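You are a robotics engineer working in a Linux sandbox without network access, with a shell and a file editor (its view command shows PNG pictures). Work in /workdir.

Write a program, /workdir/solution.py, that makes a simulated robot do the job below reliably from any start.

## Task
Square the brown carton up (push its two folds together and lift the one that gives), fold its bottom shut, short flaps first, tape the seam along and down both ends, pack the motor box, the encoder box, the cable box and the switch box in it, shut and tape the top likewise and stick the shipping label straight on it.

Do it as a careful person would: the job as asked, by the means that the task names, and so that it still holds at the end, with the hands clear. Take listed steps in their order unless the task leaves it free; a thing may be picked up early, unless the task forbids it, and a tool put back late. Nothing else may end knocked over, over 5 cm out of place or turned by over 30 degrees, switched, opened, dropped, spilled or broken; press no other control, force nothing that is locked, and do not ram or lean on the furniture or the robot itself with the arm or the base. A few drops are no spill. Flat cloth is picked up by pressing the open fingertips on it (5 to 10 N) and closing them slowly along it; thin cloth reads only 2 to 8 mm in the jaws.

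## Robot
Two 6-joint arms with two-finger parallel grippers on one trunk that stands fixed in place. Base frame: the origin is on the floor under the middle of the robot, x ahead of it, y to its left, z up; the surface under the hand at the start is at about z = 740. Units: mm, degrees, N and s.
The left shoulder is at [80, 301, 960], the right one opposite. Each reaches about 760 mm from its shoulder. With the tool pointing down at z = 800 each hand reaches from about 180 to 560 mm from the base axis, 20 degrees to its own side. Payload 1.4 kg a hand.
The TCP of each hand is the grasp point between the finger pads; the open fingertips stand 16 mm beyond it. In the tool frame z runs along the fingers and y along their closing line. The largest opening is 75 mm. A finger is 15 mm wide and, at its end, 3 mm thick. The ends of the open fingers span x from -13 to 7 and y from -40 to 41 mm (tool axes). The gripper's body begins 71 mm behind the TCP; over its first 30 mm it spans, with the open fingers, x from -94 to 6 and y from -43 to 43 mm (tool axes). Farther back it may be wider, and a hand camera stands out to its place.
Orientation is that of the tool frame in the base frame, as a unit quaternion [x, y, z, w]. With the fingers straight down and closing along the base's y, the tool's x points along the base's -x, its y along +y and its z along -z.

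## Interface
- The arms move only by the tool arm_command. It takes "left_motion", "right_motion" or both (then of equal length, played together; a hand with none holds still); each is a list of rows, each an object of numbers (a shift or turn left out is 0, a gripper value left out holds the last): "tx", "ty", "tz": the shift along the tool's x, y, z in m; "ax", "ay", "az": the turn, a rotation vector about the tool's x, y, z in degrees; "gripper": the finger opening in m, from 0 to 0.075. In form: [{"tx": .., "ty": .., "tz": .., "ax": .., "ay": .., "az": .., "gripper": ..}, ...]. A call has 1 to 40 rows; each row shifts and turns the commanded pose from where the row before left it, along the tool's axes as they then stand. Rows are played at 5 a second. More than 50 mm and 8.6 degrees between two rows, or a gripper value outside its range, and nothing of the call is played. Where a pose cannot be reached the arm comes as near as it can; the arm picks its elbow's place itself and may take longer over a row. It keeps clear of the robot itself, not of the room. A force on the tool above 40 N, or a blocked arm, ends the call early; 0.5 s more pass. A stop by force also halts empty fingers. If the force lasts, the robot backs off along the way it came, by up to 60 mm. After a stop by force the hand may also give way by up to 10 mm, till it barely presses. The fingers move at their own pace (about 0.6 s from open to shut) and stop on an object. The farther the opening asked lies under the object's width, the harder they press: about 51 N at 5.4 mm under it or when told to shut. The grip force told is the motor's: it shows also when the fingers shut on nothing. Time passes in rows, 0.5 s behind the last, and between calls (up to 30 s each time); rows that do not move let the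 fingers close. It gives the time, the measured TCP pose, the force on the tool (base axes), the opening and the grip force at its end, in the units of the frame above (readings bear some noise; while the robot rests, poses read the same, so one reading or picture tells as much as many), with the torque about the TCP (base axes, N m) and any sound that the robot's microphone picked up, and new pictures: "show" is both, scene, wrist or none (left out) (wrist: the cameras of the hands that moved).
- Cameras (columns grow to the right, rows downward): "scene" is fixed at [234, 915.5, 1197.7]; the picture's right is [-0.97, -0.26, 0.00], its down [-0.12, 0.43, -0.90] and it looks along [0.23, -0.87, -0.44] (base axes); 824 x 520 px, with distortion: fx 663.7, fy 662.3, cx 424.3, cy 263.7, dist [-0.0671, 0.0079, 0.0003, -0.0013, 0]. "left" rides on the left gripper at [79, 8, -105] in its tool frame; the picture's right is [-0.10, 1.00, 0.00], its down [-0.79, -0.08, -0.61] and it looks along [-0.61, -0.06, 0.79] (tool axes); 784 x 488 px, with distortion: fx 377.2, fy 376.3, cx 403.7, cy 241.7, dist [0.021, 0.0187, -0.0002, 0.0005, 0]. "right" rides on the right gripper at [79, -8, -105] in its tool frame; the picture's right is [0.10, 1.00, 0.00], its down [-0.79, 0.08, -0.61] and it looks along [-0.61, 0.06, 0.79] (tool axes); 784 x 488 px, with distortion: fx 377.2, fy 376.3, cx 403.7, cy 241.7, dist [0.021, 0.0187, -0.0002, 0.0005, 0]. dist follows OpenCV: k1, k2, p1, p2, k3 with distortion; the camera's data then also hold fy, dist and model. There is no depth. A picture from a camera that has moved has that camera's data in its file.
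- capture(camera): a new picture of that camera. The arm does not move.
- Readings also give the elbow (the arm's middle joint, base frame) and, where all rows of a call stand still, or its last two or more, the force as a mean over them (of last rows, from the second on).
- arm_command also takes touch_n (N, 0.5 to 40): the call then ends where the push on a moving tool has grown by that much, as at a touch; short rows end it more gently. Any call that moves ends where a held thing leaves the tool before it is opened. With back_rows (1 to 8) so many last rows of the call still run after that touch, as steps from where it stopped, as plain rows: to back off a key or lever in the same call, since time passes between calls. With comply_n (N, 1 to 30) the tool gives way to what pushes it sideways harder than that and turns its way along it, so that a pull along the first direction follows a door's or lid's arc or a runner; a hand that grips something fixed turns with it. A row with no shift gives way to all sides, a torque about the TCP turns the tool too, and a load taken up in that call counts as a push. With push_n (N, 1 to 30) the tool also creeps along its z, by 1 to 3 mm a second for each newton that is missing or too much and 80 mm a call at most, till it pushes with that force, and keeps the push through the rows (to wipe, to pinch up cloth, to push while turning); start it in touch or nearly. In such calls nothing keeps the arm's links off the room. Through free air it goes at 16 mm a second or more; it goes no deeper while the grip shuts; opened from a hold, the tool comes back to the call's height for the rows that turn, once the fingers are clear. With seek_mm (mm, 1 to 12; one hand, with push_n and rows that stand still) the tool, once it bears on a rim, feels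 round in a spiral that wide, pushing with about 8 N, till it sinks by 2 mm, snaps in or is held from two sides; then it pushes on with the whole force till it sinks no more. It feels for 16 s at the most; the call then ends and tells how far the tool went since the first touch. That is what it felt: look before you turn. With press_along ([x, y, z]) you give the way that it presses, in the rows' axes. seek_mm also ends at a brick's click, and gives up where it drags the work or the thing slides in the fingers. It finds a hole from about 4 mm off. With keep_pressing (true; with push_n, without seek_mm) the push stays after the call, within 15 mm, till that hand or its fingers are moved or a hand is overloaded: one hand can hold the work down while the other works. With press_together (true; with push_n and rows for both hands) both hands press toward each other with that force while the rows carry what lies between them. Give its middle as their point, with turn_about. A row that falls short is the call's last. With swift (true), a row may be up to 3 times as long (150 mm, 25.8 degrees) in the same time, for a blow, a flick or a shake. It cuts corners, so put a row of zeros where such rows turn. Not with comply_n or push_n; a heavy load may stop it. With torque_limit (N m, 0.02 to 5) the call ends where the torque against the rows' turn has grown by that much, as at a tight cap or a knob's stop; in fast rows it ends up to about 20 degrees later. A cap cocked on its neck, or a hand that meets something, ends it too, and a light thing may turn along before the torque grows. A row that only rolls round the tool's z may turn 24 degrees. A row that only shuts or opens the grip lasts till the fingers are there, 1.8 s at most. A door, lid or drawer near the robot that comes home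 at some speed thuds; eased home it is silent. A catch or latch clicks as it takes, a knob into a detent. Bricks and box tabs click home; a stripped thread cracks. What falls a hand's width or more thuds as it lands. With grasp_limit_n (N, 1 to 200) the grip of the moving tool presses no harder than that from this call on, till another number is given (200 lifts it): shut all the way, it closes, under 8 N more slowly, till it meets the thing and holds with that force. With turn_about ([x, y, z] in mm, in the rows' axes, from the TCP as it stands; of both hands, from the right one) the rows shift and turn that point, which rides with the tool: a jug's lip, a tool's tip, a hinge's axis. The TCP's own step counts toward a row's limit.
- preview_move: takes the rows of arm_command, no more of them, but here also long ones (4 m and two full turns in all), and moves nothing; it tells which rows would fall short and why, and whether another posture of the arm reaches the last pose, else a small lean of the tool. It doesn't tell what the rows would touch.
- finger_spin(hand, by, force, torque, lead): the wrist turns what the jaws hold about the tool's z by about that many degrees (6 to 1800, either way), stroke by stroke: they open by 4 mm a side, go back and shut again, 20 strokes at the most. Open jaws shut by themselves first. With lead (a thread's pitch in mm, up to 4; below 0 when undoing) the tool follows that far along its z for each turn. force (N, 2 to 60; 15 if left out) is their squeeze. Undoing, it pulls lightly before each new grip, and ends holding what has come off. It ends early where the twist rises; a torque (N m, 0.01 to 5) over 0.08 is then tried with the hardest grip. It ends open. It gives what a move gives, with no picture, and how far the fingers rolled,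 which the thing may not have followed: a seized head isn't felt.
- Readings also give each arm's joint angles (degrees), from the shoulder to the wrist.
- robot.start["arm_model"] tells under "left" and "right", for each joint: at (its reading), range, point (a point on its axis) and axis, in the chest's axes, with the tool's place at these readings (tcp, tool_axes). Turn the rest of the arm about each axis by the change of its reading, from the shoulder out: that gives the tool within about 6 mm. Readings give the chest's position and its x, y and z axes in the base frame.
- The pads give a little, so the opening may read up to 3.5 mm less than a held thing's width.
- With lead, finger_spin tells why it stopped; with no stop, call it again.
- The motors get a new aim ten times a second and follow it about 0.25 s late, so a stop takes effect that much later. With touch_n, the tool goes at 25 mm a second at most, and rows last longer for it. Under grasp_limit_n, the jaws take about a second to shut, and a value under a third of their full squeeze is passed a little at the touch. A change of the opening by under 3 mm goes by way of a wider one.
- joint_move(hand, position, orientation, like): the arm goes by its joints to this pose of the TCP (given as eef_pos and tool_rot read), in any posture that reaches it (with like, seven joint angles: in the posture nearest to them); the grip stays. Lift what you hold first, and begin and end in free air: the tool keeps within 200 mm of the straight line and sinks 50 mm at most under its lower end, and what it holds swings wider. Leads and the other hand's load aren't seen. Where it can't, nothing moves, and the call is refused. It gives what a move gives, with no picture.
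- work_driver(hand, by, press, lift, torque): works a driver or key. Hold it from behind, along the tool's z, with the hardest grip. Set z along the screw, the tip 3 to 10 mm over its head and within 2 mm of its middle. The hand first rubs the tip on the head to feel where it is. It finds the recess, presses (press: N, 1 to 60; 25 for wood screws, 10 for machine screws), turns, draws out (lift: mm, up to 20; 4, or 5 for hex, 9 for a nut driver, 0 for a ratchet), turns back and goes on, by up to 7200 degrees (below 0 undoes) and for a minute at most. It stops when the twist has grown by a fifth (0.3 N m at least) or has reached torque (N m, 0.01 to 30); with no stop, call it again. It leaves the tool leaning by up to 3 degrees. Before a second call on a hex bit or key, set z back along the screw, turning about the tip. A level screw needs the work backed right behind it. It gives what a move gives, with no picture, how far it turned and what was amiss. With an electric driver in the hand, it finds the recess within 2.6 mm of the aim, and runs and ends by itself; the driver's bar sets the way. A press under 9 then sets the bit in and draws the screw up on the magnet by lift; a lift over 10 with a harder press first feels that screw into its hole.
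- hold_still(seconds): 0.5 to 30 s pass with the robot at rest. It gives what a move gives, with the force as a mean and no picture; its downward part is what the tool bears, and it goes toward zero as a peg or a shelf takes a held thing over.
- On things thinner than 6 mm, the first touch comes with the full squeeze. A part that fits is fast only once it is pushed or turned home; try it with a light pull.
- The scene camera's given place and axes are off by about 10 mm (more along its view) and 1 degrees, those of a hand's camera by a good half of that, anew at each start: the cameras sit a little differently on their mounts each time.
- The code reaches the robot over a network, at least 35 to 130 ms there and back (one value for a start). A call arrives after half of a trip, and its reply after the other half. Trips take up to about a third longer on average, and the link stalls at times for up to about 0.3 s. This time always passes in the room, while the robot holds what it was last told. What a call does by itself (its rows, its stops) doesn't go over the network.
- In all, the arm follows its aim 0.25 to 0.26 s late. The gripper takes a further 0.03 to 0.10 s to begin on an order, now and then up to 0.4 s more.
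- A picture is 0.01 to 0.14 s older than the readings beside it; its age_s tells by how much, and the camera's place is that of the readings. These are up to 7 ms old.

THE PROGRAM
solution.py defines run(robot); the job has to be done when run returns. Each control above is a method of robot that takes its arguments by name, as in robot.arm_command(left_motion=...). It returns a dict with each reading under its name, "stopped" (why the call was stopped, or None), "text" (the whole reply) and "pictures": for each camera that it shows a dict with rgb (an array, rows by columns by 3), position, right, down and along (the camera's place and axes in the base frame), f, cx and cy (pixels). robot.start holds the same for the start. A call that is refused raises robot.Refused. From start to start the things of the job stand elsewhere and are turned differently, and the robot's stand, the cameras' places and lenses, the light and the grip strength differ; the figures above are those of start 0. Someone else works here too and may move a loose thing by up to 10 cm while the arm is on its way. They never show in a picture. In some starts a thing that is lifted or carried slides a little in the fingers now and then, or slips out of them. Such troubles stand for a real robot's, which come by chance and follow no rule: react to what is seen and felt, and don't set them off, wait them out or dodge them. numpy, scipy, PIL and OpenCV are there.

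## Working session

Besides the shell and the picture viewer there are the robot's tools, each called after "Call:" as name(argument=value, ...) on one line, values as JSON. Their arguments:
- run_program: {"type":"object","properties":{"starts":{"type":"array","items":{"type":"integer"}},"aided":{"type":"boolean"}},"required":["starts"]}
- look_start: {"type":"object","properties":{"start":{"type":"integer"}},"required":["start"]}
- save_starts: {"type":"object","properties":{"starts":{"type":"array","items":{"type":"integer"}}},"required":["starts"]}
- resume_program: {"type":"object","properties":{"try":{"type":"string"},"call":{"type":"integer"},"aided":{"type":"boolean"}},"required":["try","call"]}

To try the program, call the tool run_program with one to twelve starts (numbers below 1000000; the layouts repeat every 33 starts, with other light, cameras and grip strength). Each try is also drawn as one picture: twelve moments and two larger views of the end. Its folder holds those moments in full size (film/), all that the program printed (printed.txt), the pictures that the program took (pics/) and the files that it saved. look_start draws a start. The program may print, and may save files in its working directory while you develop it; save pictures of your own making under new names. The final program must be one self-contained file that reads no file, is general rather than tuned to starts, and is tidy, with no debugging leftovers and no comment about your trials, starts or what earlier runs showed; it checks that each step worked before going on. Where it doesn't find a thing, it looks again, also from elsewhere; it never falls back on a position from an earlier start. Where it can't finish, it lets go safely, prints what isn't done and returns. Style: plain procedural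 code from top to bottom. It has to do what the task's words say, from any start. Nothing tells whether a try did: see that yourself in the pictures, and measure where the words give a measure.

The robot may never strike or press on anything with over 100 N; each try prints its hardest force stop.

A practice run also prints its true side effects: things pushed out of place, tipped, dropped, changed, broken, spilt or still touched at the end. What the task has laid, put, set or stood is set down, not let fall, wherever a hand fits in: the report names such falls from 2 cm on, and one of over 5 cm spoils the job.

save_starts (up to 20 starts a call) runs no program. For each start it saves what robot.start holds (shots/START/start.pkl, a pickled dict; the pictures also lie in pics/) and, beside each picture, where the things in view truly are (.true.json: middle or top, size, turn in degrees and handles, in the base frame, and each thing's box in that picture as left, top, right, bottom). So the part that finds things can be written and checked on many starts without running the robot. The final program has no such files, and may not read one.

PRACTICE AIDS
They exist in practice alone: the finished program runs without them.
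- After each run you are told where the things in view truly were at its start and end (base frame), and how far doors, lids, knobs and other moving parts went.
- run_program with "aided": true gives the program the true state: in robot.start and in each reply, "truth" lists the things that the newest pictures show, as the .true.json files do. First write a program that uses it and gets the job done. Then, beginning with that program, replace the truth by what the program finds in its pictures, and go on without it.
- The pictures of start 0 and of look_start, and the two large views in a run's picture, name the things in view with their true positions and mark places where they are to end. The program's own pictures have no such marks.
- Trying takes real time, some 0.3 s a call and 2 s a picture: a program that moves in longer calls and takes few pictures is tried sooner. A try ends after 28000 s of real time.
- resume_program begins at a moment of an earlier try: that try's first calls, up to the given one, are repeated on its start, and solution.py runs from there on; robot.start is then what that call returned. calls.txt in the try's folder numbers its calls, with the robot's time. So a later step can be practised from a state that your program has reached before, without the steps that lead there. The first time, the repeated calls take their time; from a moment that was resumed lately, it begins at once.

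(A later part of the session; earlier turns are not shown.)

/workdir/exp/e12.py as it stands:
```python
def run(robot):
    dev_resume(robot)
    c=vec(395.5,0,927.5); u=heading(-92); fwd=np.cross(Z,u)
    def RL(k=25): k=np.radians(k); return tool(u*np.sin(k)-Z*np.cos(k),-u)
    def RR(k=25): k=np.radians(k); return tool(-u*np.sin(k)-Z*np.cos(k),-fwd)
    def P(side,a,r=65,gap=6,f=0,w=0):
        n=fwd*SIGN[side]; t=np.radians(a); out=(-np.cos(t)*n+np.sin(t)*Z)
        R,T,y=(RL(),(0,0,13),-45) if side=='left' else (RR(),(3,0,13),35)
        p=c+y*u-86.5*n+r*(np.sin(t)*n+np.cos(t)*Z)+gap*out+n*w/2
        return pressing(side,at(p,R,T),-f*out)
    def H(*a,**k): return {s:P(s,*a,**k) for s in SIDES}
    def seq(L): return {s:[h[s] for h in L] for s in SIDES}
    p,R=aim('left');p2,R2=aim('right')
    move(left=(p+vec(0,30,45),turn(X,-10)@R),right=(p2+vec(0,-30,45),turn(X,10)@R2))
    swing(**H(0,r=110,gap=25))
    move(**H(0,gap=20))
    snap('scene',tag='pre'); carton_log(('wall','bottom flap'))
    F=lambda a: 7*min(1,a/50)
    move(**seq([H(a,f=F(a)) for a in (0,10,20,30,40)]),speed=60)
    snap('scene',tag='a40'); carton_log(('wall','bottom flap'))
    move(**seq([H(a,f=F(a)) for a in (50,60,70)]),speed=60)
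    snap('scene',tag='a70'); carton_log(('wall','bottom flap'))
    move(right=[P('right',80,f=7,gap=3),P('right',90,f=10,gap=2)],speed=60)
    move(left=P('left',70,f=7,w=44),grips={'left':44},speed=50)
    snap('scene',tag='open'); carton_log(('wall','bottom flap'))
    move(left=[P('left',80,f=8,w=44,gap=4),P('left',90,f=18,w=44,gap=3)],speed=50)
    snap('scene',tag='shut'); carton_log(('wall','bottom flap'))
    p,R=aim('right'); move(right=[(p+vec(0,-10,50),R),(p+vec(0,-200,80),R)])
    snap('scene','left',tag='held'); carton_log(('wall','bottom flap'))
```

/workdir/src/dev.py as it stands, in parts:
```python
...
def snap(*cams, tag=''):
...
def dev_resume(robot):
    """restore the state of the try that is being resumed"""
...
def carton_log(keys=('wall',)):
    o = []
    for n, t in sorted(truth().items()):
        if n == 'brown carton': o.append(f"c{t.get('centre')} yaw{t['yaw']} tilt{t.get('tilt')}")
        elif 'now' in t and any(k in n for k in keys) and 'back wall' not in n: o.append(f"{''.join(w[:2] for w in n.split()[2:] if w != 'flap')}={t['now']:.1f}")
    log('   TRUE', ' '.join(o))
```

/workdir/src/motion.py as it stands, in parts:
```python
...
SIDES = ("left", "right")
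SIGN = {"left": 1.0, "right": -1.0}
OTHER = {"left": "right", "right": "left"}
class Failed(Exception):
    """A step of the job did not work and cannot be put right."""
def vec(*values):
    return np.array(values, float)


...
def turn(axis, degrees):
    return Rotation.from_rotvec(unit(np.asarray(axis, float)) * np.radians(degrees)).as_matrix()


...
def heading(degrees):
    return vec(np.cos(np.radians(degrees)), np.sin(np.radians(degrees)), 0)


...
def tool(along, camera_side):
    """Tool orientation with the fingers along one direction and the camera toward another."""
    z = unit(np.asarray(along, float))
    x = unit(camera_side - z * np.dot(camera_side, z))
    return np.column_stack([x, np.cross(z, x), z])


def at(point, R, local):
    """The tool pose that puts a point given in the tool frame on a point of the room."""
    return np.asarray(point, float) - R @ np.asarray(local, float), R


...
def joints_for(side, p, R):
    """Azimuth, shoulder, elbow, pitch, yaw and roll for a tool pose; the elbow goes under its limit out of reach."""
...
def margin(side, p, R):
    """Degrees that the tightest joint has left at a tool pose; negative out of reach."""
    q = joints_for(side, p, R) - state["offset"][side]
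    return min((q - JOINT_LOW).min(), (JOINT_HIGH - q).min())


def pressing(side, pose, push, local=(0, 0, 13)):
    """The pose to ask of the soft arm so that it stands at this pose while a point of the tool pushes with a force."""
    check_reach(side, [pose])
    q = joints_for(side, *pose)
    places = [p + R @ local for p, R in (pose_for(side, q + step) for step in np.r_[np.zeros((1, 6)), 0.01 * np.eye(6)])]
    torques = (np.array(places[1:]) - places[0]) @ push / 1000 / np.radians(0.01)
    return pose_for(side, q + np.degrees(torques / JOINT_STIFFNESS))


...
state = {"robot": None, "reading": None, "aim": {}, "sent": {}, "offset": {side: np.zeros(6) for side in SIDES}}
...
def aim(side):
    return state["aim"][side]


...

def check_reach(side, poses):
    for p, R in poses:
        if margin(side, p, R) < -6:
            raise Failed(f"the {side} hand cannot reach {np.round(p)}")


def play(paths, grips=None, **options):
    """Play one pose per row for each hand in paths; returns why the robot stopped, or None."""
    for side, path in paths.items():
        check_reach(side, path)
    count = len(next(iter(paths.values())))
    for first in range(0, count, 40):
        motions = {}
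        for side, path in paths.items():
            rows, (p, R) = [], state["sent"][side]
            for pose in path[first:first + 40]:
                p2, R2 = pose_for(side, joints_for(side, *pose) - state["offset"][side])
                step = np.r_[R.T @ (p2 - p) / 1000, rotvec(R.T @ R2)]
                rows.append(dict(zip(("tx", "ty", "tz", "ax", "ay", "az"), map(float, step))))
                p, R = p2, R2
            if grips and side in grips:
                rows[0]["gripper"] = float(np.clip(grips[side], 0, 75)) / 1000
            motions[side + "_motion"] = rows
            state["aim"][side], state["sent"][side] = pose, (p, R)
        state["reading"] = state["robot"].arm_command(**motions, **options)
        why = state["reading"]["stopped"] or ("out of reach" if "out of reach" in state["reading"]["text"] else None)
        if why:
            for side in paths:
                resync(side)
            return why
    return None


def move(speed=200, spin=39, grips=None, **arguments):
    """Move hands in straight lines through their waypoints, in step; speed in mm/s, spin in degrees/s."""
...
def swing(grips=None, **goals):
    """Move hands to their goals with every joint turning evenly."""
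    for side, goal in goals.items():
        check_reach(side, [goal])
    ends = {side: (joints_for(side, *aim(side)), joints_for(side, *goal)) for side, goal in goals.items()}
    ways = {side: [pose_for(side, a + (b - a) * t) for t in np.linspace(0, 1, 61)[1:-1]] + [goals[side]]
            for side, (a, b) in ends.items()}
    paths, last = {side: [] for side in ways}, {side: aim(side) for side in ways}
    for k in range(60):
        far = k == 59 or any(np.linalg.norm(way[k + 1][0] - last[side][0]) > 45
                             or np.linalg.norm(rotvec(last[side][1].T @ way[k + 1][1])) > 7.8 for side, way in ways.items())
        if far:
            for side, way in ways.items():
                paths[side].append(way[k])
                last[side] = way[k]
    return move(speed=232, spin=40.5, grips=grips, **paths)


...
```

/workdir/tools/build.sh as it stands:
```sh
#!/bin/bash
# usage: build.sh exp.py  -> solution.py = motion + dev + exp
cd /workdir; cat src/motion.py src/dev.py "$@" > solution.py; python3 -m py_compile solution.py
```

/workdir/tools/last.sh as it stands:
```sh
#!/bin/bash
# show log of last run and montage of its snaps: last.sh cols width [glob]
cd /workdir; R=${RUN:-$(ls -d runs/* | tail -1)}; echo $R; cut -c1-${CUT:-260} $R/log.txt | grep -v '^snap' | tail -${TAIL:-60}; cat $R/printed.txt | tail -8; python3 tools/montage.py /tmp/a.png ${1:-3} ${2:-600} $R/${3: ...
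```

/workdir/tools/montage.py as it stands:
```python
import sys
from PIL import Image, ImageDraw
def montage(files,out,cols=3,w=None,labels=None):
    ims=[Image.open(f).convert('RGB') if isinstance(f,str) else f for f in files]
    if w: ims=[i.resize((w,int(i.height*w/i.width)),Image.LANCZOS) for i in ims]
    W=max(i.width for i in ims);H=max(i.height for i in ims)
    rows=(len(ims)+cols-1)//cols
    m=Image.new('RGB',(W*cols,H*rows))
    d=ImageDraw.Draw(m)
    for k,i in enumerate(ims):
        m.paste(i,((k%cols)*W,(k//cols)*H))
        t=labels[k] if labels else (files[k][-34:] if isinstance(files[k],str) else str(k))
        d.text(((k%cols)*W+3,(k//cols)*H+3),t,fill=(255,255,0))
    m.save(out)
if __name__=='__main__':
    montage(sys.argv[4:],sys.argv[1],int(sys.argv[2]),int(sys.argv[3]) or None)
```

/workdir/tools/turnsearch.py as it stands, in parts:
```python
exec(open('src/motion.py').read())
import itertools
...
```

```bash
cd /workdir; tools/last.sh 3 600
```

```text
runs/024_start4
resumed /workdir/runs/023_start4/states.pkl 57
#58 t=66.0 rt=2  L[ 398.9  124.6 1044.1] e[ 1.6 -1.1 -2.1] F[ 0.6 -0.7  0.2] w0.0 R[ 390.5 -125.5 1046. ] e[-0.2 -1.8 -0.3] F[-2.7  0.4 -1.3] w0.0 
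#59 t=68.9 rt=6  L[ 289.1   54.5 1048.5] e[ 3.3  0.1 -0.8] F[ 3.  -2.3  1.9] w0.0 R[ 440.9  -71.  1218.6] e[-0.9 -1.5 -3. ] F[-2.9 -0.8 -3.4] w0.0 
#60 t=70.3 rt=7  L[ 291.    53.  1005.4] e[ 0.1 -1.1  1.1] F[ 3.1 -3.1  1.8] w0.0 R[ 490.4  -51.2 1113.5] e[-1.3 -2.5  0.3] F[-6.  -1.7 -4.7] w0.0 
   TRUE c[309.0, 3.0, 876.0] yaw-92.0 tilt90 babo=0.1 frbo=0.0 lebo=82.6 lewa=90.4 ribo=81.3 riwa=90.4
   LOW MARGIN right -8.1 [435.1 -43.8 992.8] [23.7 53.7 27.1 93.9 23.2 27. ]
#62 t=72.9 rt=13  L[ 340.6   53.9 1003.5] e[-31.8   0.8  15.5] F[-3.3  1.4 -1.6] w0.0 R[ 456.3  -44.  1027.7] e[35.4  1.8 45.9] F[ 1.5 -0.6 -0.1] w0.0 right hand out of reach, approached as far as the arm can: row 10 (row 10: joint 4 at its end (1 is at the sh
   TRUE c[334.0, 5.0, 876.0] yaw-96.0 tilt90 babo=0.1 frbo=1.7 lebo=82.5 lewa=89.1 ribo=81.0 riwa=89.1
   LOW MARGIN right 1.2 [ 449.7  -44.7 1019.1] [23.  45.8 35.1 84.6 22.9 26.5]
#64 t=75.8 rt=18  L[380.6  54.9 956.1] e[ 2.6 -3.7  5.8] F[-1.5 -0.5  1.4] w0.0 R[407.  -50.7 943.1] e[-1.   0.8 -0.4] F[3.  0.6 0.7] w0.0 
   TRUE c[384.0, 11.0, 876.0] yaw-103.0 tilt90 babo=0.1 frbo=3.2 lebo=82.4 lewa=88.1 ribo=85.2 riwa=88.1
#66 t=77.5 rt=22  R[409.2 -54.3 911.9] e[-4.4  4.2  6.8] F[0.2 0.6 2.3] w0.0 
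#67 t=78.6 rt=24  L[391.5  53.1 955.1] e[-8.8 -4.7  5.8] F[-5.8  1.2  0.8] w44.3 
   TRUE c[416.0, 8.0, 876.0] yaw-114.0 tilt90 babo=0.1 frbo=4.8 lebo=82.3 lewa=92.1 ribo=112.0 riwa=92.1
#69 t=80.9 rt=29  L[384.6  57.1 928.1] e[ 13.3 -21.4  38.4] F[-8.4  3.5 10.6] w43.9 
   TRUE c[418.0, 7.0, 876.0] yaw-114.0 tilt90 babo=0.1 frbo=11.0 lebo=82.3 lewa=92.1 ribo=113.4 riwa=92.1
   LOW MARGIN right 1.0 [ 413.6 -258.5  985.1] [-1.7 30.6 66.7 84.8 18.2  0.2]
#71 t=82.9 rt=34  R[ 411.3 -255.5  980.9] e[-2.4  3.  -4.3] F[-5.1  1.  -3. ] w0.0 
   TRUE c[433.0, -1.0, 876.0] yaw-119.0 tilt90 babo=0.1 frbo=-0.2 lebo=82.2 lewa=91.3 ribo=81.3 riwa=91.3
```

View /tmp/a.png

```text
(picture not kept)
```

```bash
cd /workdir; python3 - <<'E'
s=open('src/motion.py').read()
s=s.replace('''def play(paths, grips=None, **options):
    """Play one pose per row for each hand in paths; returns why the robot stopped, or None."""
''','''def check_reach(side, poses):
    for p, R in poses:
        if margin(side, p, R) < -6:
            raise Failed(f"the {side} hand cannot reach {np.round(p)}")


def play(paths, grips=None, **options):
    """Play one pose per row for each hand in paths; returns why the robot stopped, or None."""
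    for side, path in paths.items():
        check_reach(side, path)
''')
s=s.replace('''    ends = {side: (joints_for(side, *aim(side)),''','''    for side, goal in goals.items():
        check_reach(side, [goal])
    ends = {side: (joints_for(side, *aim(side)),''')
s=s.replace('''    q = joints_for(side, *pose)
    places''','''    check_reach(side, [pose])
    q = joints_for(side, *pose)
    places''')
open('src/motion.py','w').write(s)
E
cat > /tmp/t.py <<'E'
exec(open('/workdir/src/motion.py').read())
np.set_printoptions(precision=1,suppress=True)
DOWN=np.diag([-1.,1,-1])
def tilted(az, tilt, roll=0): return turn(Z, az) @ turn(Y, -tilt) @ DOWN @ turn(Z, roll)
for cx in (340,395,430):
  for tilt in (15,25,30,35,45):
    o=[]
    for p in (vec(cx+115,-35,1030),vec(cx+105,-35,990),vec(cx+50,-35,975),vec(cx+22,-35,930)):
        o.append(round(margin('right',*at(p,tilted(30,tilt),(0,0,13)))))
    print(cx,tilt,o)
E
python3 /tmp/t.py
```

```text
340 15 [-23, 0, 17, 30]
340 25 [11, 25, 33, 45]
340 30 [23, 35, 41, 52]
340 35 [33, 44, 49, 60]
340 45 [52, 61, 64, 52]
395 15 [-54, -30, 7, 25]
395 25 [-20, 13, 29, 42]
395 30 [-3, 28, 38, 50]
395 35 [26, 39, 47, 58]
395 45 [48, 58, 64, 61]
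430 15 [-77, -52, -12, 19]
430 25 [-41, -17, 24, 39]
430 30 [-23, 10, 35, 48]
430 35 [-6, 33, 44, 57]
430 45 [43, 55, 63, 68]
```

```bash
cd /workdir; python3 - <<'E'
s=open('exp/e12.py').read()
s=s.replace("def RR(k=25): k=np.radians(k); return tool(-u*np.sin(k)-Z*np.cos(k),-fwd)","def RR(): return tilted(35,35,25)")
s=s.replace("        p=c+y*u","        if side=='right': gap+=4+max(0,20*np.tan(np.radians(30-a)))\n        p=c+y*u")
s=s.replace("swing(**H(0,r=110,gap=25))","swing(**H(0,r=105,gap=8))").replace("move(**H(0,gap=20))","move(**H(0,gap=12))")
s=s.replace("(p+vec(0,-200,80),R)","(p+vec(-20,-200,80),R)")
open('exp/e12.py','w').write(s)
E
tools/build.sh exp/e12.py
```

```text
(no output)
```

Call:
resume_program(try="023_start4", call=57, aided=true)

```text
start 4: the program ran to its end; ended at 82 s after 16 calls; force stops 0; side effects: none; picture: runs/025_start4/film.png
truly, at the start (base frame, mm): brown carton middle [430.0, 105.0, 742.0], turned -90.0 degrees; motor box middle [492.0, 329.0, 760.0], turned -51.0 degrees; brown carton inside top [385.0, 105.0, 828.0], turned -90.0 degrees; encoder box middle [512.0, 459.0, 757.0], turned -89.0 degrees; cable box middle [634.0, 184.0, 754.0], turned -118.0 degrees; switch box middle [625.0, 440.0, 755.0], turned 146.0 degrees; shipping label middle [625.0, -335.0, 815.0], turned -90.0 degrees; tennis ball middle [360.0, 500.0, 777.0], turned -90.0 degrees; brown carton back bottom flap middle [336.0, -65.0, 752.0], turned to 0.0 degrees (shut 90.0, open 0.0); brown carton right bottom flap middle [340.0, -100.0, 745.0], turned to -0.0 degrees (shut 90.0, open 0.0); white dish middle [360.0, 500.0, 751.0], turned -90.0 degrees; brown carton back wall middle [430.0, -65.0, 752.0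], turned to 178.0 degrees (shut 90.0, open 0.0); brown carton front bottom flap middle [336.0, 105.0, 742.0], turned to 0.0 degrees (shut 90.0, open 0.0); brown carton right wall middle [430.0, -100.0, 745.0], turned to 2.0 degrees (shut 90.0, open 0.0); blue shorts middle [26.0, 643.0, 766.0], its own corners (two of the hem, then the upper outer ends) [[76.0, 628.0, 741.0], [-6.0, 598.0, 741.0], [-17.0, 655.0, 761.0], [-9.0, 674.0, 741.0]], the middle of its top edge [-56.0, 623.0, 759.0], 28% lying open; brown carton left bottom flap middle [340.0, 140.0, 749.0], turned to 0.0 degrees (shut 90.0, open 0.0)
truly, at the end (base frame, mm): brown carton middle [388.0, 3.0, 876.0], turned -105.0 degrees; motor box middle [492.0, 329.0, 760.0], turned -51.0 degrees; brown carton inside top [472.0, -20.0, 921.0], turned -105.0 degrees; encoder box middle [512.0, 459.0, 757.0], turned -89.0 degrees; shipping label middle [625.0, -335.0, 815.0], turned -90.0 degrees; brown carton front bottom flap middle [393.0, 1.0, 970.0], turned to 7.4 degrees (shut 90.0, open 0.0); brown carton front top flap middle [387.0, 3.0, 783.0], turned to -1.3 degrees (shut 90.0, open 0.0); brown carton left bottom flap middle [491.0, 55.0, 929.0], turned to 82.6 degrees (shut 90.0, open 0.0); brown carton left wall middle [503.0, 96.0, 876.0], turned to 88.6 degrees (shut 90.0, open 0.0); brown carton right bottom flap middle [452.0, -98.0, 929.0], turned to 81.8 degrees (shut 90.0, open 0.0); brown carton left top flap middle [503.0, 96.0, 787.0], turned to 0.0 degrees (shut 90.0, open 0.0); brown carton right wall middle [440.0, -139.0, 876.0], turned to 88.6 degrees (shut 90.0, open 0.0); brown carton back bottom flap middle [549.0, -45.0, 970.0], turned to 7.1 degrees (shut 90.0, open 0.0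); brown carton back wall middle [555.0, -46.0, 876.0], turned to 91.4 degrees (shut 90.0, open 0.0); brown carton right top flap middle [440.0, -139.0, 787.0], turned to -0.0 degrees (shut 90.0, open 0.0); brown carton back top flap middle [553.0, -46.0, 783.0], turned to 1.6 degrees (shut 90.0, open 0.0)
truly, parts that move: brown carton back bottom flap turns from 90 (shut) to 0 (open) degrees: 0 at the start, 0 to 20.1 on the way, 7.1 at the end; brown carton right bottom flap turns from 90 (shut) to 0 (open) degrees: -0 at the start, -0 to 82.6 on the way, 81.8 at the end; brown carton back wall turns from 90 (shut) to 0 (open) degrees: 178 at the start, 89.6 to 178 on the way, 91.4 at the end; brown carton front bottom flap turns from 90 (shut) to 0 (open) degrees: 0 at the start, 0 to 21.7 on the way, 7.4 at the end; brown carton right wall turns from 90 (shut) to 0 (open) degrees: 2 at the start, 2 to 90.4 on the way, 88.6 at the end; brown carton left bottom flap turns from 90 (shut) to 0 (open) degrees: 0 at the start, 0 to 83.4 on the way, 82.6 at the end; brown carton left wall turns from 90 (shut) to 0 (open) degrees: 90.4 at the start, 88.6 to 90.4 on the way, 88.6 at the end; brown carton left top flap turns from 90 (shut) to 0 (open) degrees: 0 at the start, 0 to 0 on the way, 0 at the end
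```

```bash
cd /workdir; tools/last.sh 3 520
```

```text
runs/025_start4
resumed /workdir/runs/023_start4/states.pkl 57
#58 t=66.0 rt=1  L[ 399.   125.3 1043.1] e[ 1.7 -0.4 -3.1] F[-3.1 -0.6 -2.4] w0.0 R[ 389.8 -125.5 1045.6] e[-0.9 -1.8 -0.6] F[-3.7  0.1 -2.2] w0.0 
#59 t=68.8 rt=5  L[ 304.8   53.4 1043.3] e[ 2.  -0.3 -1. ] F[ 1.7 -1.5 -0.1] w0.0 R[ 499.   -45.7 1047.3] e[-1.7 -2.8  2.6] F[-4.8 -2.5 -2.9] w0.0 
#60 t=69.7 rt=7  L[ 300.9   53.6 1003. ] e[ 2.1 -0.3 -1.3] F[ 1.1 -1.   0.4] w0.0 R[ 505.5  -44.4 1003.5] e[ 0.8 -1.4 -1.2] F[-2.6 -0.6 -1.5] w0.0 
   TRUE c[309.0, 3.0, 876.0] yaw-92.0 tilt90 babo=0.1 frbo=0.0 lebo=82.6 lewa=90.4 ribo=81.3 riwa=90.4
#62 t=72.9 rt=12  L[ 333.5   57.1 1001.4] e[-38.8   4.   13.5] F[-9.   2.1  6.7] w0.0 R[ 460.   -51.3 1002. ] e[53.  -3.7 32.6] F[10.  -1.2  4.9] w0.0 
   TRUE c[304.0, 11.0, 876.0] yaw-99.0 tilt90 babo=18.8 frbo=15.6 lebo=83.0 lewa=90.2 ribo=81.5 riwa=90.2
#64 t=74.8 rt=15  L[333.9  58.  982.4] e[-44.1  -0.7  32.1] F[-9.8  1.2 12.4] w0.0 R[ 460.2  -51.4 1000. ] e[75.   4.1 64.6] F[ 7.2 -4.1 10.2] w0.0 
   TRUE c[307.0, 11.0, 876.0] yaw-99.0 tilt90 babo=20.1 frbo=18.8 lebo=83.1 lewa=90.0 ribo=82.2 riwa=90.0
#66 t=76.9 rt=20  R[ 481.8  -53.3 1011.6] e[101.8  11.9 111. ] F[ 0.4 -0.7  0.3] w0.0 stops so far: 1 ; stopped in row 5 (right hand): the arm was blocked (hand on something outside); the commanded pose is now the measured one
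#67 t=78.1 rt=21  L[337.   64.3 978.9] e[-63.4   6.6  29.6] F[-6.3  2.4  2.3] w43.9 stops so far: 1
   TRUE c[339.0, 21.0, 876.0] yaw-107.0 tilt90 babo=16.5 frbo=18.3 lebo=82.6 lewa=89.8 ribo=81.6 riwa=89.8
#69 t=80.3 rt=26  L[321.6  64.9 949.7] e[-49.6 -13.6  60. ] F[-7.6  5.3 12.8] w43.6 stops so far: 1
   TRUE c[342.0, 20.0, 876.0] yaw-107.0 tilt90 babo=18.2 frbo=21.7 lebo=83.4 lewa=89.8 ribo=82.6 riwa=89.7
#71 t=82.3 rt=30  R[ 459.1 -249.5 1077.9] e[ -2.7   3.8 -13.7] F[-0.6  0.5 -2.1] w0.0 stops so far: 1
   TRUE c[388.0, 3.0, 876.0] yaw-105.0 tilt90 babo=7.1 frbo=7.4 lebo=82.6 lewa=88.6 ribo=81.8 riwa=88.6
```

View /tmp/a.png

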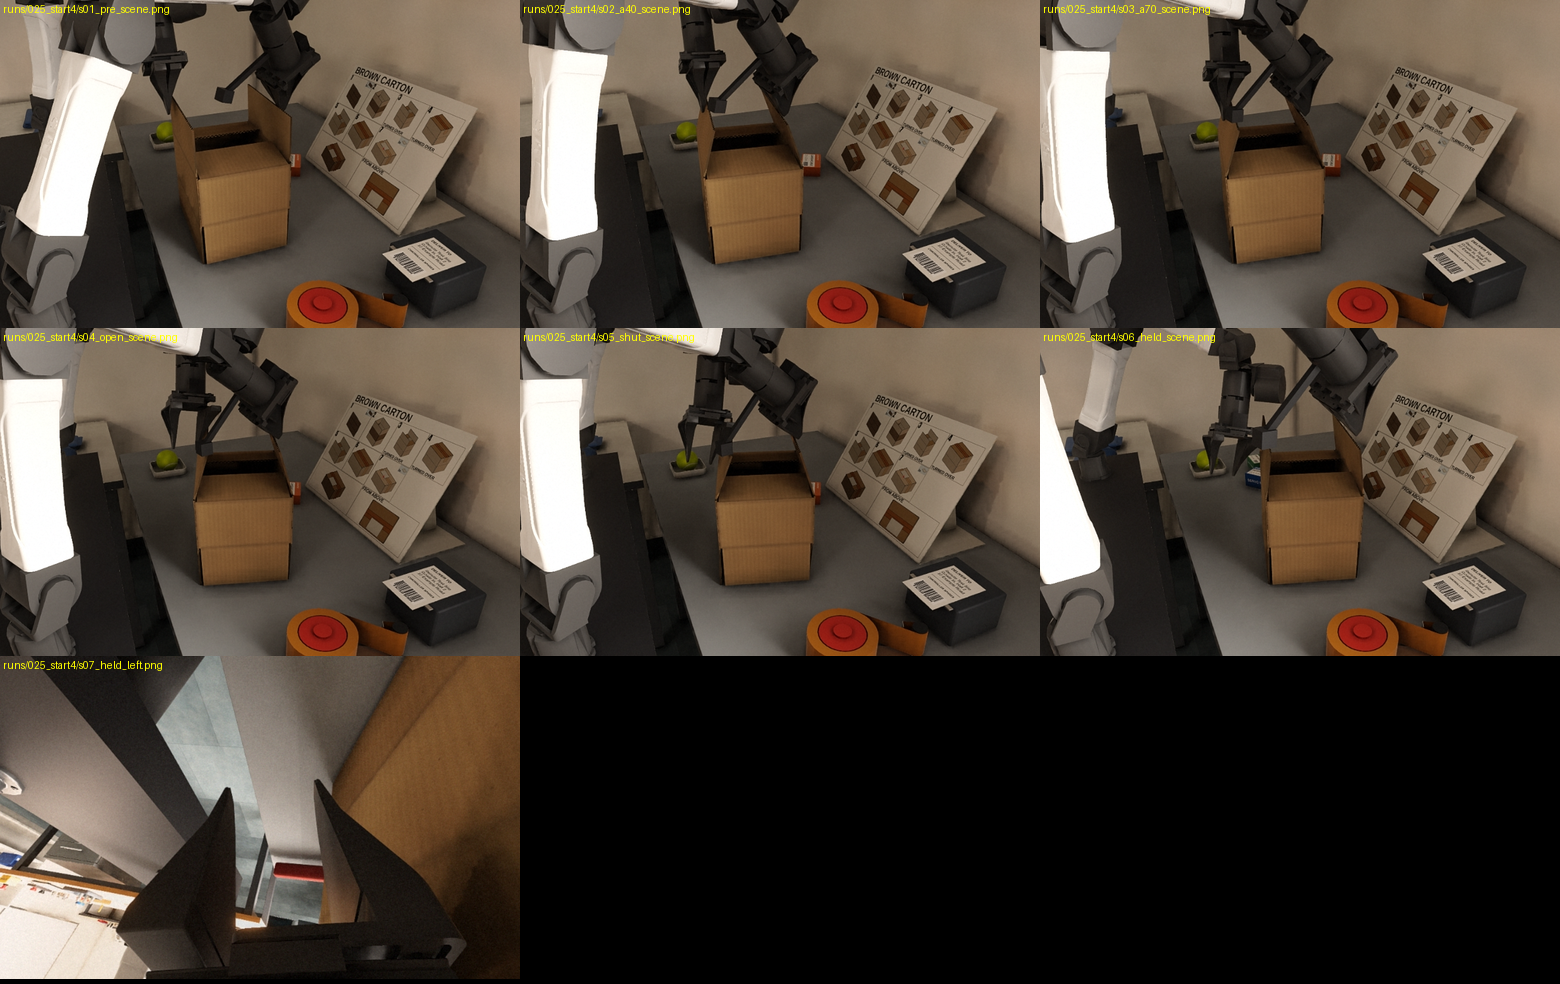

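```bash
cd /workdir; cat > exp/e13.py <<'E'
def run(robot):
    dev_resume(robot)
    c=vec(394,1,923.5); u=heading(-92); fwd=np.cross(Z,u)
    def P(side,a,r=55,gap=2,tau=30,f=0,lean=10):
        n=u*SIGN[side]; t=np.radians(a); k=np.radians(tau)
        R=turn(u,lean)@tool(n*np.sin(k)-Z*np.cos(k),-n); out=(-np.cos(t)*n+np.sin(t)*Z)
        return pressing(side,at(c+lean*1.5*fwd-120*n+r*(np.sin(t)*n+np.cos(t)*Z)+gap*out,R,(7,0,13)),-f*out)
    def H(*a,**k): return {s:P(s,*a,**k) for s in SIDES}
    def seq(L): return {s:[h[s] for h in L] for s in SIDES}
    for s in SIDES:
        o=OTHER[s]
        move(**H(140,tau=22,f=4),speed=60)
        move(**{s:P(s,150,tau=-2,f=4.5),o:P(o,145,tau=25,f=4.5)},speed=60)
        snap('scene',tag=f'a'); carton_log(('wall','bottom flap'))
        for a in (162,172):
            move(**{s:P(s,a,tau=-2,f=5)},speed=40)
            snap('scene',tag=f'a{a}'); carton_log(('wall','bottom flap'))
    move(**seq([H(b,tau=25) for b in range(140,69,-10)]+[H(50,r=70,gap=30)]),speed=80)
    snap('scene',tag='rel'); carton_log(('wall','flap'))
E
tools/build.sh exp/e13.py
```

```text
(no output)
```

Call:
resume_program(try="023_start4", call=53, aided=true)

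```text
start 4: the program ran to its end; ended at 74 s after 16 calls; force stops 0; side effects: none; picture: runs/026_start4/film.png
truly, at the start (base frame, mm): brown carton middle [430.0, 105.0, 742.0], turned -90.0 degrees; motor box middle [492.0, 329.0, 760.0], turned -51.0 degrees; brown carton inside top [385.0, 105.0, 828.0], turned -90.0 degrees; encoder box middle [512.0, 459.0, 757.0], turned -89.0 degrees; cable box middle [634.0, 184.0, 754.0], turned -118.0 degrees; switch box middle [625.0, 440.0, 755.0], turned 146.0 degrees; shipping label middle [625.0, -335.0, 815.0], turned -90.0 degrees; tennis ball middle [360.0, 500.0, 777.0], turned -90.0 degrees; brown carton back bottom flap middle [336.0, -65.0, 752.0], turned to 0.0 degrees (shut 90.0, open 0.0); brown carton right bottom flap middle [340.0, -100.0, 745.0], turned to -0.0 degrees (shut 90.0, open 0.0); white dish middle [360.0, 500.0, 751.0], turned -90.0 degrees; brown carton back wall middle [430.0, -65.0, 752.0], turned to 178.0 degrees (shut 90.0, open 0.0); brown carton front bottom flap middle [336.0, 105.0, 742.0], turned to 0.0 degrees (shut 90.0, open 0.0); brown carton right wall middle [430.0, -100.0, 745.0], turned to 2.0 degrees (shut 90.0, open 0.0); blue shorts middle [26.0, 643.0, 766.0], its own corners (two of the hem, then the upper outer ends) [[76.0, 628.0, 741.0], [-6.0, 598.0, 741.0], [-17.0, 655.0, 761.0], [-9.0, 674.0, 741.0]], the middle of its top edge [-56.0, 623.0, 759.0], 28% lying open; brown carton left bottom flap middle [340.0, 140.0, 749.0], turned to 0.0 degrees (shut 90.0, open 0.0)
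truly, at the end (base frame, mm): brown carton middle [309.0, 5.0, 876.0], turned -92.0 degrees; brown carton inside top [396.0, 2.0, 921.0], turned -92.0 degrees; encoder box middle [512.0, 459.0, 757.0], turned -89.0 degrees; cable box middle [634.0, 184.0, 754.0], turned -118.0 degrees; shipping label middle [625.0, -335.0, 815.0], turned -90.0 degrees; brown carton left bottom flap middle [398.0, 79.0, 911.0], turned to 106.4 degrees (shut 90.0, open 0.0); brown carton right bottom flap middle [394.0, -82.0, 911.0], turned to 106.9 degrees (shut 90.0, open 0.0); brown carton back bottom flap middle [482.0, -9.0, 970.0], turned to 0.1 degrees (shut 90.0, open 0.0); brown carton front bottom flap middle [309.0, 5.0, 970.0], turned to 0.0 degrees (shut 90.0, open 0.0); brown carton left wall middle [401.0, 120.0, 876.0], turned to 87.6 degrees (shut 90.0, open 0.0); brown carton right wall middle [391.0, -124.0, 876.0], turned to 87.6 degrees (shut 90.0, open 0.0); brown carton back wall middle [483.0, -9.0, 876.0], turned to 92.4 degrees (shut 90.0, open 0.0); brown carton left top flap middle [401.0, 120.0, 787.0], turned to 0.0 degrees (shut 90.0, open 0.0); brown carton right top flap middle [391.0, -124.0, 787.0], turned to -0.0 degrees (shut 90.0, open 0.0); brown carton back top flap middle [481.0, -9.0, 783.0], turned to 1.5 degrees (shut 90.0, open 0.0); brown carton front top flap middle [309.0, 5.0, 783.0], turned to -0.2 degrees (shut 90.0, open 0.0)
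truly, parts that move: brown carton back bottom flap turns from 90 (shut) to 0 (open) degrees: 0 at the start, 0 to 0.1 on the way, 0.1 at the end; brown carton right bottom flap turns from 90 (shut) to 0 (open) degrees: -0 at the start, -0 to 172 on the way, 106.9 at the end; brown carton back wall turns from 90 (shut) to 0 (open) degrees: 178 at the start, 89.4 to 178 on the way, 92.4 at the end; brown carton front bottom flap turns from 90 (shut) to 0 (open) degrees: 0 at the start, 0 to 0 on the way, 0 at the end; brown carton right wall turns from 90 (shut) to 0 (open) degrees: 2 at the start, 2 to 90.6 on the way, 87.6 at the end; brown carton left bottom flap turns from 90 (shut) to 0 (open) degrees: 0 at the start, 0 to 172 on the way, 106.4 at the end; brown carton left wall turns from 90 (shut) to 0 (open) degrees: 90.6 at the start, 87.6 to 90.6 on the way, 87.6 at the end; brown carton left top flap turns from 90 (shut) to 0 (open) degrees: 0 at the start, 0 to 0 on the way, 0 at the end
```

```bash
cd /workdir; tools/last.sh 4 400
```

```text
runs/026_start4
resumed /workdir/runs/023_start4/states.pkl 53
#54 t=61.6 rt=2  L[406.1  89.4 891.1] e[  6.  -14.5   6.8] F[ 2.  -3.5  2. ] w0.0 R[399.  -88.6 891.4] e[ 6.3 14.5  7.6] F[0.  2.2 2.5] w0.0 
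#55 t=63.0 rt=5  L[409.4  92.5 888.8] e[  7.4 -15.1   5.2] F[-1.4 -1.2  0.6] w0.0 R[401.  -93.9 888. ] e[ 9.5 17.   8.8] F[1.5 4.  2.1] w0.0 
   TRUE c[309.0, 3.0, 876.0] yaw-92.0 tilt90 babo=0.1 frbo=0.0 lebo=154.4 lewa=90.6 ribo=149.3 riwa=90.6
#57 t=64.0 rt=8  L[407.6 105.1 880.5] e[  5.5 -17.6  -0.5] F[ 3.2 -6.6  0.5] w0.0 
   TRUE c[309.0, 3.0, 876.0] yaw-92.0 tilt90 babo=0.1 frbo=0.0 lebo=169.8 lewa=90.6 ribo=149.4 riwa=90.6
#59 t=65.1 rt=12  L[409.5 110.2 880.4] e[  6.1 -22.6  -0.6] F[ 2.5 -7.  -0.6] w0.0 
   TRUE c[309.0, 5.0, 876.0] yaw-92.0 tilt90 babo=0.1 frbo=0.0 lebo=172.0 lewa=90.1 ribo=151.1 riwa=90.1
#61 t=66.5 rt=16  L[405.2  95.5 887.6] e[ 5.1 -8.4  3.3] F[-1.8 -1.   0.5] w0.0 R[401.4 -92.9 891.6] e[ 8.7 10.2  7.8] F[-0.9  1.3 -0.5] w0.0 
#62 t=68.0 rt=19  L[405.1  99.8 884.9] e[  5.4 -11.8   5. ] F[ 0.  -3.   0.6] w0.0 R[402.6 -92.7 887.6] e[ 7.8 13.9  3.8] F[2.4 4.7 2.2] w0.0 
   TRUE c[309.0, 5.0, 876.0] yaw-92.0 tilt90 babo=0.1 frbo=0.0 lebo=155.8 lewa=90.1 ribo=155.9 riwa=90.1
#64 t=69.1 rt=22  R[ 399.5 -105.1  881.4] e[ 5.7 16.6  0.3] F[ 2.2  5.1 -0.1] w0.0 
   TRUE c[309.0, 5.0, 876.0] yaw-92.0 tilt90 babo=0.1 frbo=0.0 lebo=155.8 lewa=90.1 ribo=171.2 riwa=90.1
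#66 t=70.1 rt=25  R[ 402.2 -110.5  881.7] e[ 8.  21.3  0.6] F[2.9 5.6 0.8] w0.0 
   TRUE c[309.0, 4.0, 877.0] yaw-92.0 tilt90 babo=0.1 frbo=0.0 lebo=158.0 lewa=87.8 ribo=172.0 riwa=87.8
#68 t=74.0 rt=32  L[ 410.7   86.6 1002.7] e[ 1.3 -0.1 -3.3] F[ 1.8 -1.   0.6] w0.0 R[ 402.6  -86.9 1004. ] e[-0.8 -1.4 -2. ] F[-0.3  0.6 -2.2] w0.0 
   TRUE c[309.0, 5.0, 876.0] yaw-92.0 tilt90 babo=0.1 bato=1.5 frbo=0.0 frto=-0.2 lebo=106.4 leto=0.0 lewa=87.6 ribo=106.9 rito=-0.0 riwa=87.6
```

View /tmp/a.png

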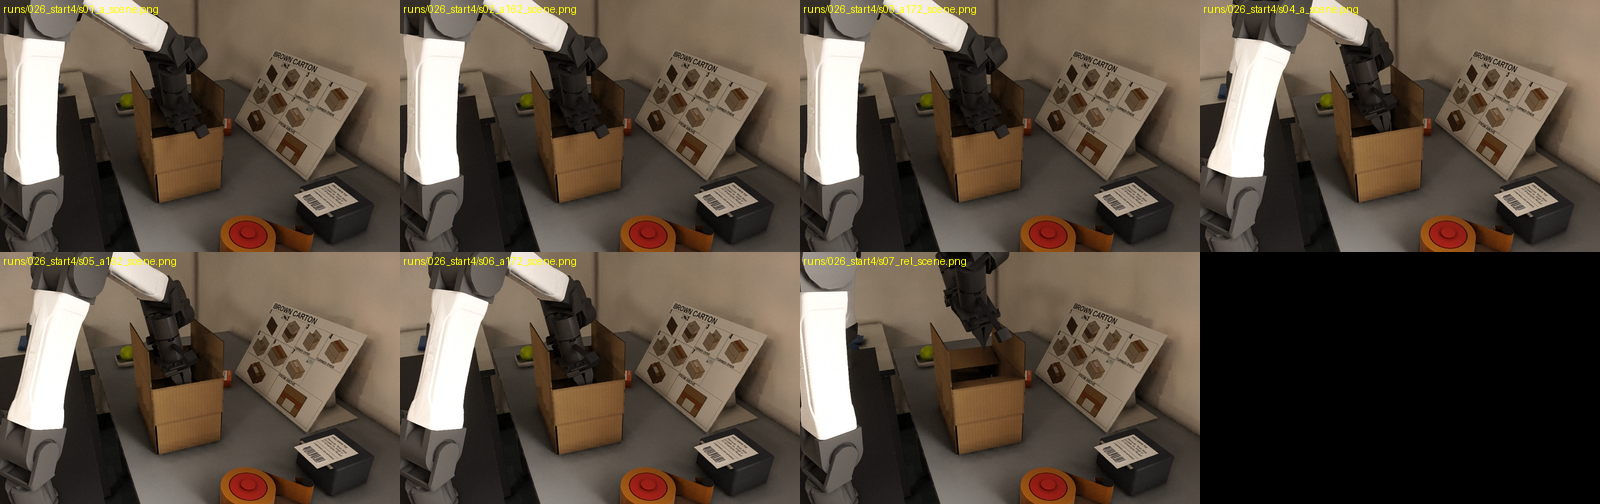

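```bash
cd /workdir; cat > exp/e14.py <<'E'
def run(robot):
    dev_resume(robot); rb=state['robot']
    c=vec(394,1,923.5); u=heading(-92); T=(-3,0,13)
    def P(side,a,r=58,gap=8,tau=30,f=0):
        n=u*SIGN[side]; t=np.radians(a); k=np.radians(tau)
        R=tool(n*np.sin(k)-Z*np.cos(k),-n); out=(-np.cos(t)*n+np.sin(t)*Z)
        return pressing(side,at(c-120*n+r*(np.sin(t)*n+np.cos(t)*Z)+gap*out,R,T),-f*out)
    def H(*a,**k): return {s:P(s,*a,**k) for s in SIDES}
    def seq(L): return {s:[h[s] for h in L] for s in SIDES}
    for hold in (0.5,4,10,25):
        move(**seq([H(90,tau=18,f=2),H(110,tau=18,f=3),H(128,tau=18,f=4)] if hold>1 else [H(128,tau=18,f=4)]),speed=100)
        rb.hold_still(seconds=hold)
        snap('scene',tag=f'a'); carton_log(('bottom flap',))
        move(**seq([H(b,tau=20) for b in (110,90,70,55)]),speed=120)
        snap('scene',tag='rel'); carton_log(('bottom flap',))
    rb.hold_still(seconds=8)
    snap('scene',tag='rel'); carton_log(('bottom flap',))
E
tools/build.sh exp/e14.py
```

```text
(no output)
```

Call:
resume_program(try="023_start4", call=51, aided=true)

```text
start 4: the program ran to its end; ended at 123 s after 22 calls; force stops 0; side effects: none; picture: runs/027_start4/film.png
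truly, at the start (base frame, mm): brown carton middle [430.0, 105.0, 742.0], turned -90.0 degrees; motor box middle [492.0, 329.0, 760.0], turned -51.0 degrees; brown carton inside top [385.0, 105.0, 828.0], turned -90.0 degrees; encoder box middle [512.0, 459.0, 757.0], turned -89.0 degrees; cable box middle [634.0, 184.0, 754.0], turned -118.0 degrees; switch box middle [625.0, 440.0, 755.0], turned 146.0 degrees; shipping label middle [625.0, -335.0, 815.0], turned -90.0 degrees; tennis ball middle [360.0, 500.0, 777.0], turned -90.0 degrees; brown carton back bottom flap middle [336.0, -65.0, 752.0], turned to 0.0 degrees (shut 90.0, open 0.0); brown carton right bottom flap middle [340.0, -100.0, 745.0], turned to -0.0 degrees (shut 90.0, open 0.0); white dish middle [360.0, 500.0, 751.0], turned -90.0 degrees; brown carton back wall middle [430.0, -65.0, 752.0], turned to 178.0 degrees (shut 90.0, open 0.0); brown carton front bottom flap middle [336.0, 105.0, 742.0], turned to 0.0 degrees (shut 90.0, open 0.0); brown carton right wall middle [430.0, -100.0, 745.0], turned to 2.0 degrees (shut 90.0, open 0.0); blue shorts middle [26.0, 643.0, 766.0], its own corners (two of the hem, then the upper outer ends) [[76.0, 628.0, 741.0], [-6.0, 598.0, 741.0], [-17.0, 655.0, 761.0], [-9.0, 674.0, 741.0]], the middle of its top edge [-56.0, 623.0, 759.0], 28% lying open; brown carton left bottom flap middle [340.0, 140.0, 749.0], turned to 0.0 degrees (shut 90.0, open 0.0)
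truly, at the end (base frame, mm): brown carton middle [308.0, 4.0, 876.0], turned -92.0 degrees; brown carton inside top [395.0, 1.0, 921.0], turned -92.0 degrees; cable box middle [634.0, 184.0, 754.0], turned -118.0 degrees; shipping label middle [625.0, -335.0, 815.0], turned -90.0 degrees; brown carton left bottom flap middle [398.0, 80.0, 931.0], turned to 80.1 degrees (shut 90.0, open 0.0); brown carton right bottom flap middle [392.0, -79.0, 932.0], turned to 78.1 degrees (shut 90.0, open 0.0); brown carton left wall middle [399.0, 123.0, 876.0], turned to 89.9 degrees (shut 90.0, open 0.0); brown carton right wall middle [390.0, -121.0, 876.0], turned to 89.9 degrees (shut 90.0, open 0.0); brown carton front bottom flap middle [308.0, 4.0, 970.0], turned to 0.0 degrees (shut 90.0, open 0.0); brown carton back bottom flap middle [481.0, -3.0, 970.0], turned to 0.1 degrees (shut 90.0, open 0.0); brown carton back wall middle [482.0, -3.0, 876.0], turned to 90.1 degrees (shut 90.0, open 0.0); brown carton right top flap middle [390.0, -121.0, 787.0], turned to -0.0 degrees (shut 90.0, open 0.0); brown carton front top flap middle [308.0, 4.0, 783.0], turned to 0.5 degrees (shut 90.0, open 0.0); brown carton back top flap middle [481.0, -3.0, 783.0], turned to 1.0 degrees (shut 90.0, open 0.0); red tape gun middle [394.0, -356.0, 769.0], turned 10.0 degrees; label feeder middle [651.0, -335.0, 777.0], turned -90.0 degrees
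truly, parts that move: brown carton back bottom flap turns from 90 (shut) to 0 (open) degrees: 0 at the start, 0 to 0.1 on the way, 0.1 at the end; brown carton right bottom flap turns from 90 (shut) to 0 (open) degrees: -0 at the start, -0 to 129.1 on the way, 78.1 at the end; brown carton back wall turns from 90 (shut) to 0 (open) degrees: 178 at the start, 89.4 to 178 on the way, 90.1 at the end; brown carton front bottom flap turns from 90 (shut) to 0 (open) degrees: 0 at the start, 0 to 0 on the way, 0 at the end; brown carton right wall turns from 90 (shut) to 0 (open) degrees: 2 at the start, 2 to 90.6 on the way, 89.9 at the end; brown carton left bottom flap turns from 90 (shut) to 0 (open) degrees: 0 at the start, 0 to 132.7 on the way, 80.1 at the end; brown carton left wall turns from 90 (shut) to 0 (open) degrees: 90.6 at the start, 89.9 to 90.6 on the way, 89.9 at the end; brown carton left top flap turns from 90 (shut) to 0 (open) degrees: 0 at the start, 0 to 0 on the way, -0 at the end
```

```bash
cd /workdir; CUT=130 tools/last.sh 4 400
```

```text
runs/027_start4
resumed /workdir/runs/023_start4/states.pkl 51
#52 t=60.4 rt=1  L[396.9  82.2 903.5] e[  6.7 -12.5   8.5] F[-2.  -0.4  1.4] w0.0 R[390.4 -81.  904.5] e[ 6.9 12.   9.7] F[-0.6  0
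#53 t=61.4 rt=3 {'seconds': 0.5} L[397.   82.1 904.2] e[  6.8 -12.5   9.2] F[-1.  -0.8  1.2] w0.0 R[390.3 -80.2 903.9] e[ 6.8 12.7
   TRUE c[309.0, 3.0, 876.0] yaw-92.0 tilt90 babo=0.1 frbo=0.0 lebo=132.2 ribo=129.1
#55 t=63.1 rt=8  L[397.   84.2 972.3] e[ 0.  -1.1 -2.2] F[ 1.7 -1.4  0.1] w0.0 R[390.  -81.1 972.1] e[-1.1  2.2 -2.5] F[-0.4  0.6 
   TRUE c[309.0, 3.0, 876.0] yaw-92.0 tilt90 babo=0.1 frbo=0.0 lebo=75.0 ribo=73.2
#57 t=64.9 rt=12  L[398.3  82.1 906.1] e[  8.  -12.5  11. ] F[ 1.1 -2.9  2.9] w0.0 R[391.2 -80.1 905.8] e[ 7.7 12.9 11. ] F[0.7 3.
#58 t=69.5 rt=16 {'seconds': 4} L[397.6  82.1 905.6] e[  7.3 -12.5  10.6] F[-0.1 -2.3  3.3] w0.0 R[391.1 -80.1 905.8] e[ 7.7 12.9 
   TRUE c[308.0, 3.0, 876.0] yaw-92.0 tilt90 babo=0.1 frbo=0.0 lebo=131.1 ribo=128.2
#60 t=71.1 rt=21  L[397.6  85.1 971.9] e[ 0.7 -0.2 -2.6] F[ 0.9 -1.9 -0.7] w0.0 R[389.7 -83.6 972.3] e[-1.3 -0.3 -2.2] F[-1.7 -1.2
   TRUE c[309.0, 4.0, 876.0] yaw-92.0 tilt90 babo=0.1 frbo=0.0 lebo=78.2 ribo=76.5
#62 t=73.0 rt=24  L[397.8  83.5 906.5] e[  7.5 -11.2  11.4] F[ 0.7 -3.6  3.5] w0.0 R[391.  -82.  906.6] e[ 7.5 11.  11.8] F[2.2 3.
#63 t=83.5 rt=35 {'seconds': 10} L[397.9  83.8 905.8] e[  7.7 -10.8  10.8] F[-0.5 -2.2  2.7] w0.0 R[391.4 -82.5 906.6] e[ 7.9 10.4
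   TRUE c[308.0, 4.0, 876.0] yaw-92.0 tilt90 babo=0.1 frbo=0.0 lebo=131.3 ribo=129.0
#65 t=85.3 rt=39  L[396.8  83.9 971.7] e[-0.1 -1.4 -2.8] F[-2.6  0.5 -1.3] w0.0 R[390.7 -84.8 971.9] e[-0.4 -1.6 -2.6] F[3.1 0.5 0
   TRUE c[308.0, 4.0, 876.0] yaw-92.0 tilt90 babo=0.1 frbo=0.0 lebo=79.1 ribo=78.0
#67 t=87.1 rt=42  L[396.4  83.3 905.6] e[  6.2 -11.4  10.6] F[ 0.5 -2.7  2.9] w0.0 R[390.4 -80.7 906.4] e[ 6.9 12.2 11.6] F[0.3 2.
#68 t=112.7 rt=68 {'seconds': 25} L[396.2  83.9 905.2] e[  5.9 -10.8  10.1] F[-0.5 -1.6  2.1] w0.0 R[390.2 -81.3 905.9] e[ 6.7 11.
   TRUE c[308.0, 4.0, 876.0] yaw-92.0 tilt90 babo=0.1 frbo=0.0 lebo=132.3 ribo=129.0
#70 t=114.3 rt=72  L[397.3  85.5 971.4] e[ 0.3  0.2 -3.1] F[ 3.4 -1.3  0.7] w0.0 R[389.3 -83.9 972. ] e[-1.8 -0.6 -2.5] F[2.9 2.8 
   TRUE c[308.0, 4.0, 876.0] yaw-92.0 tilt90 babo=0.1 frbo=0.0 lebo=80.1 ribo=78.1
#72 t=122.9 rt=79 {'seconds': 8} L[397.3  85.5 971.9] e[ 0.4  0.2 -2.6] F[ 0.6 -0.7 -1.2] w0.0 R[389.6 -83.7 972.5] e[-1.4 -0.4 -2
   TRUE c[308.0, 4.0, 876.0] yaw-92.0 tilt90 babo=0.1 frbo=0.0 lebo=80.1 ribo=78.1
```

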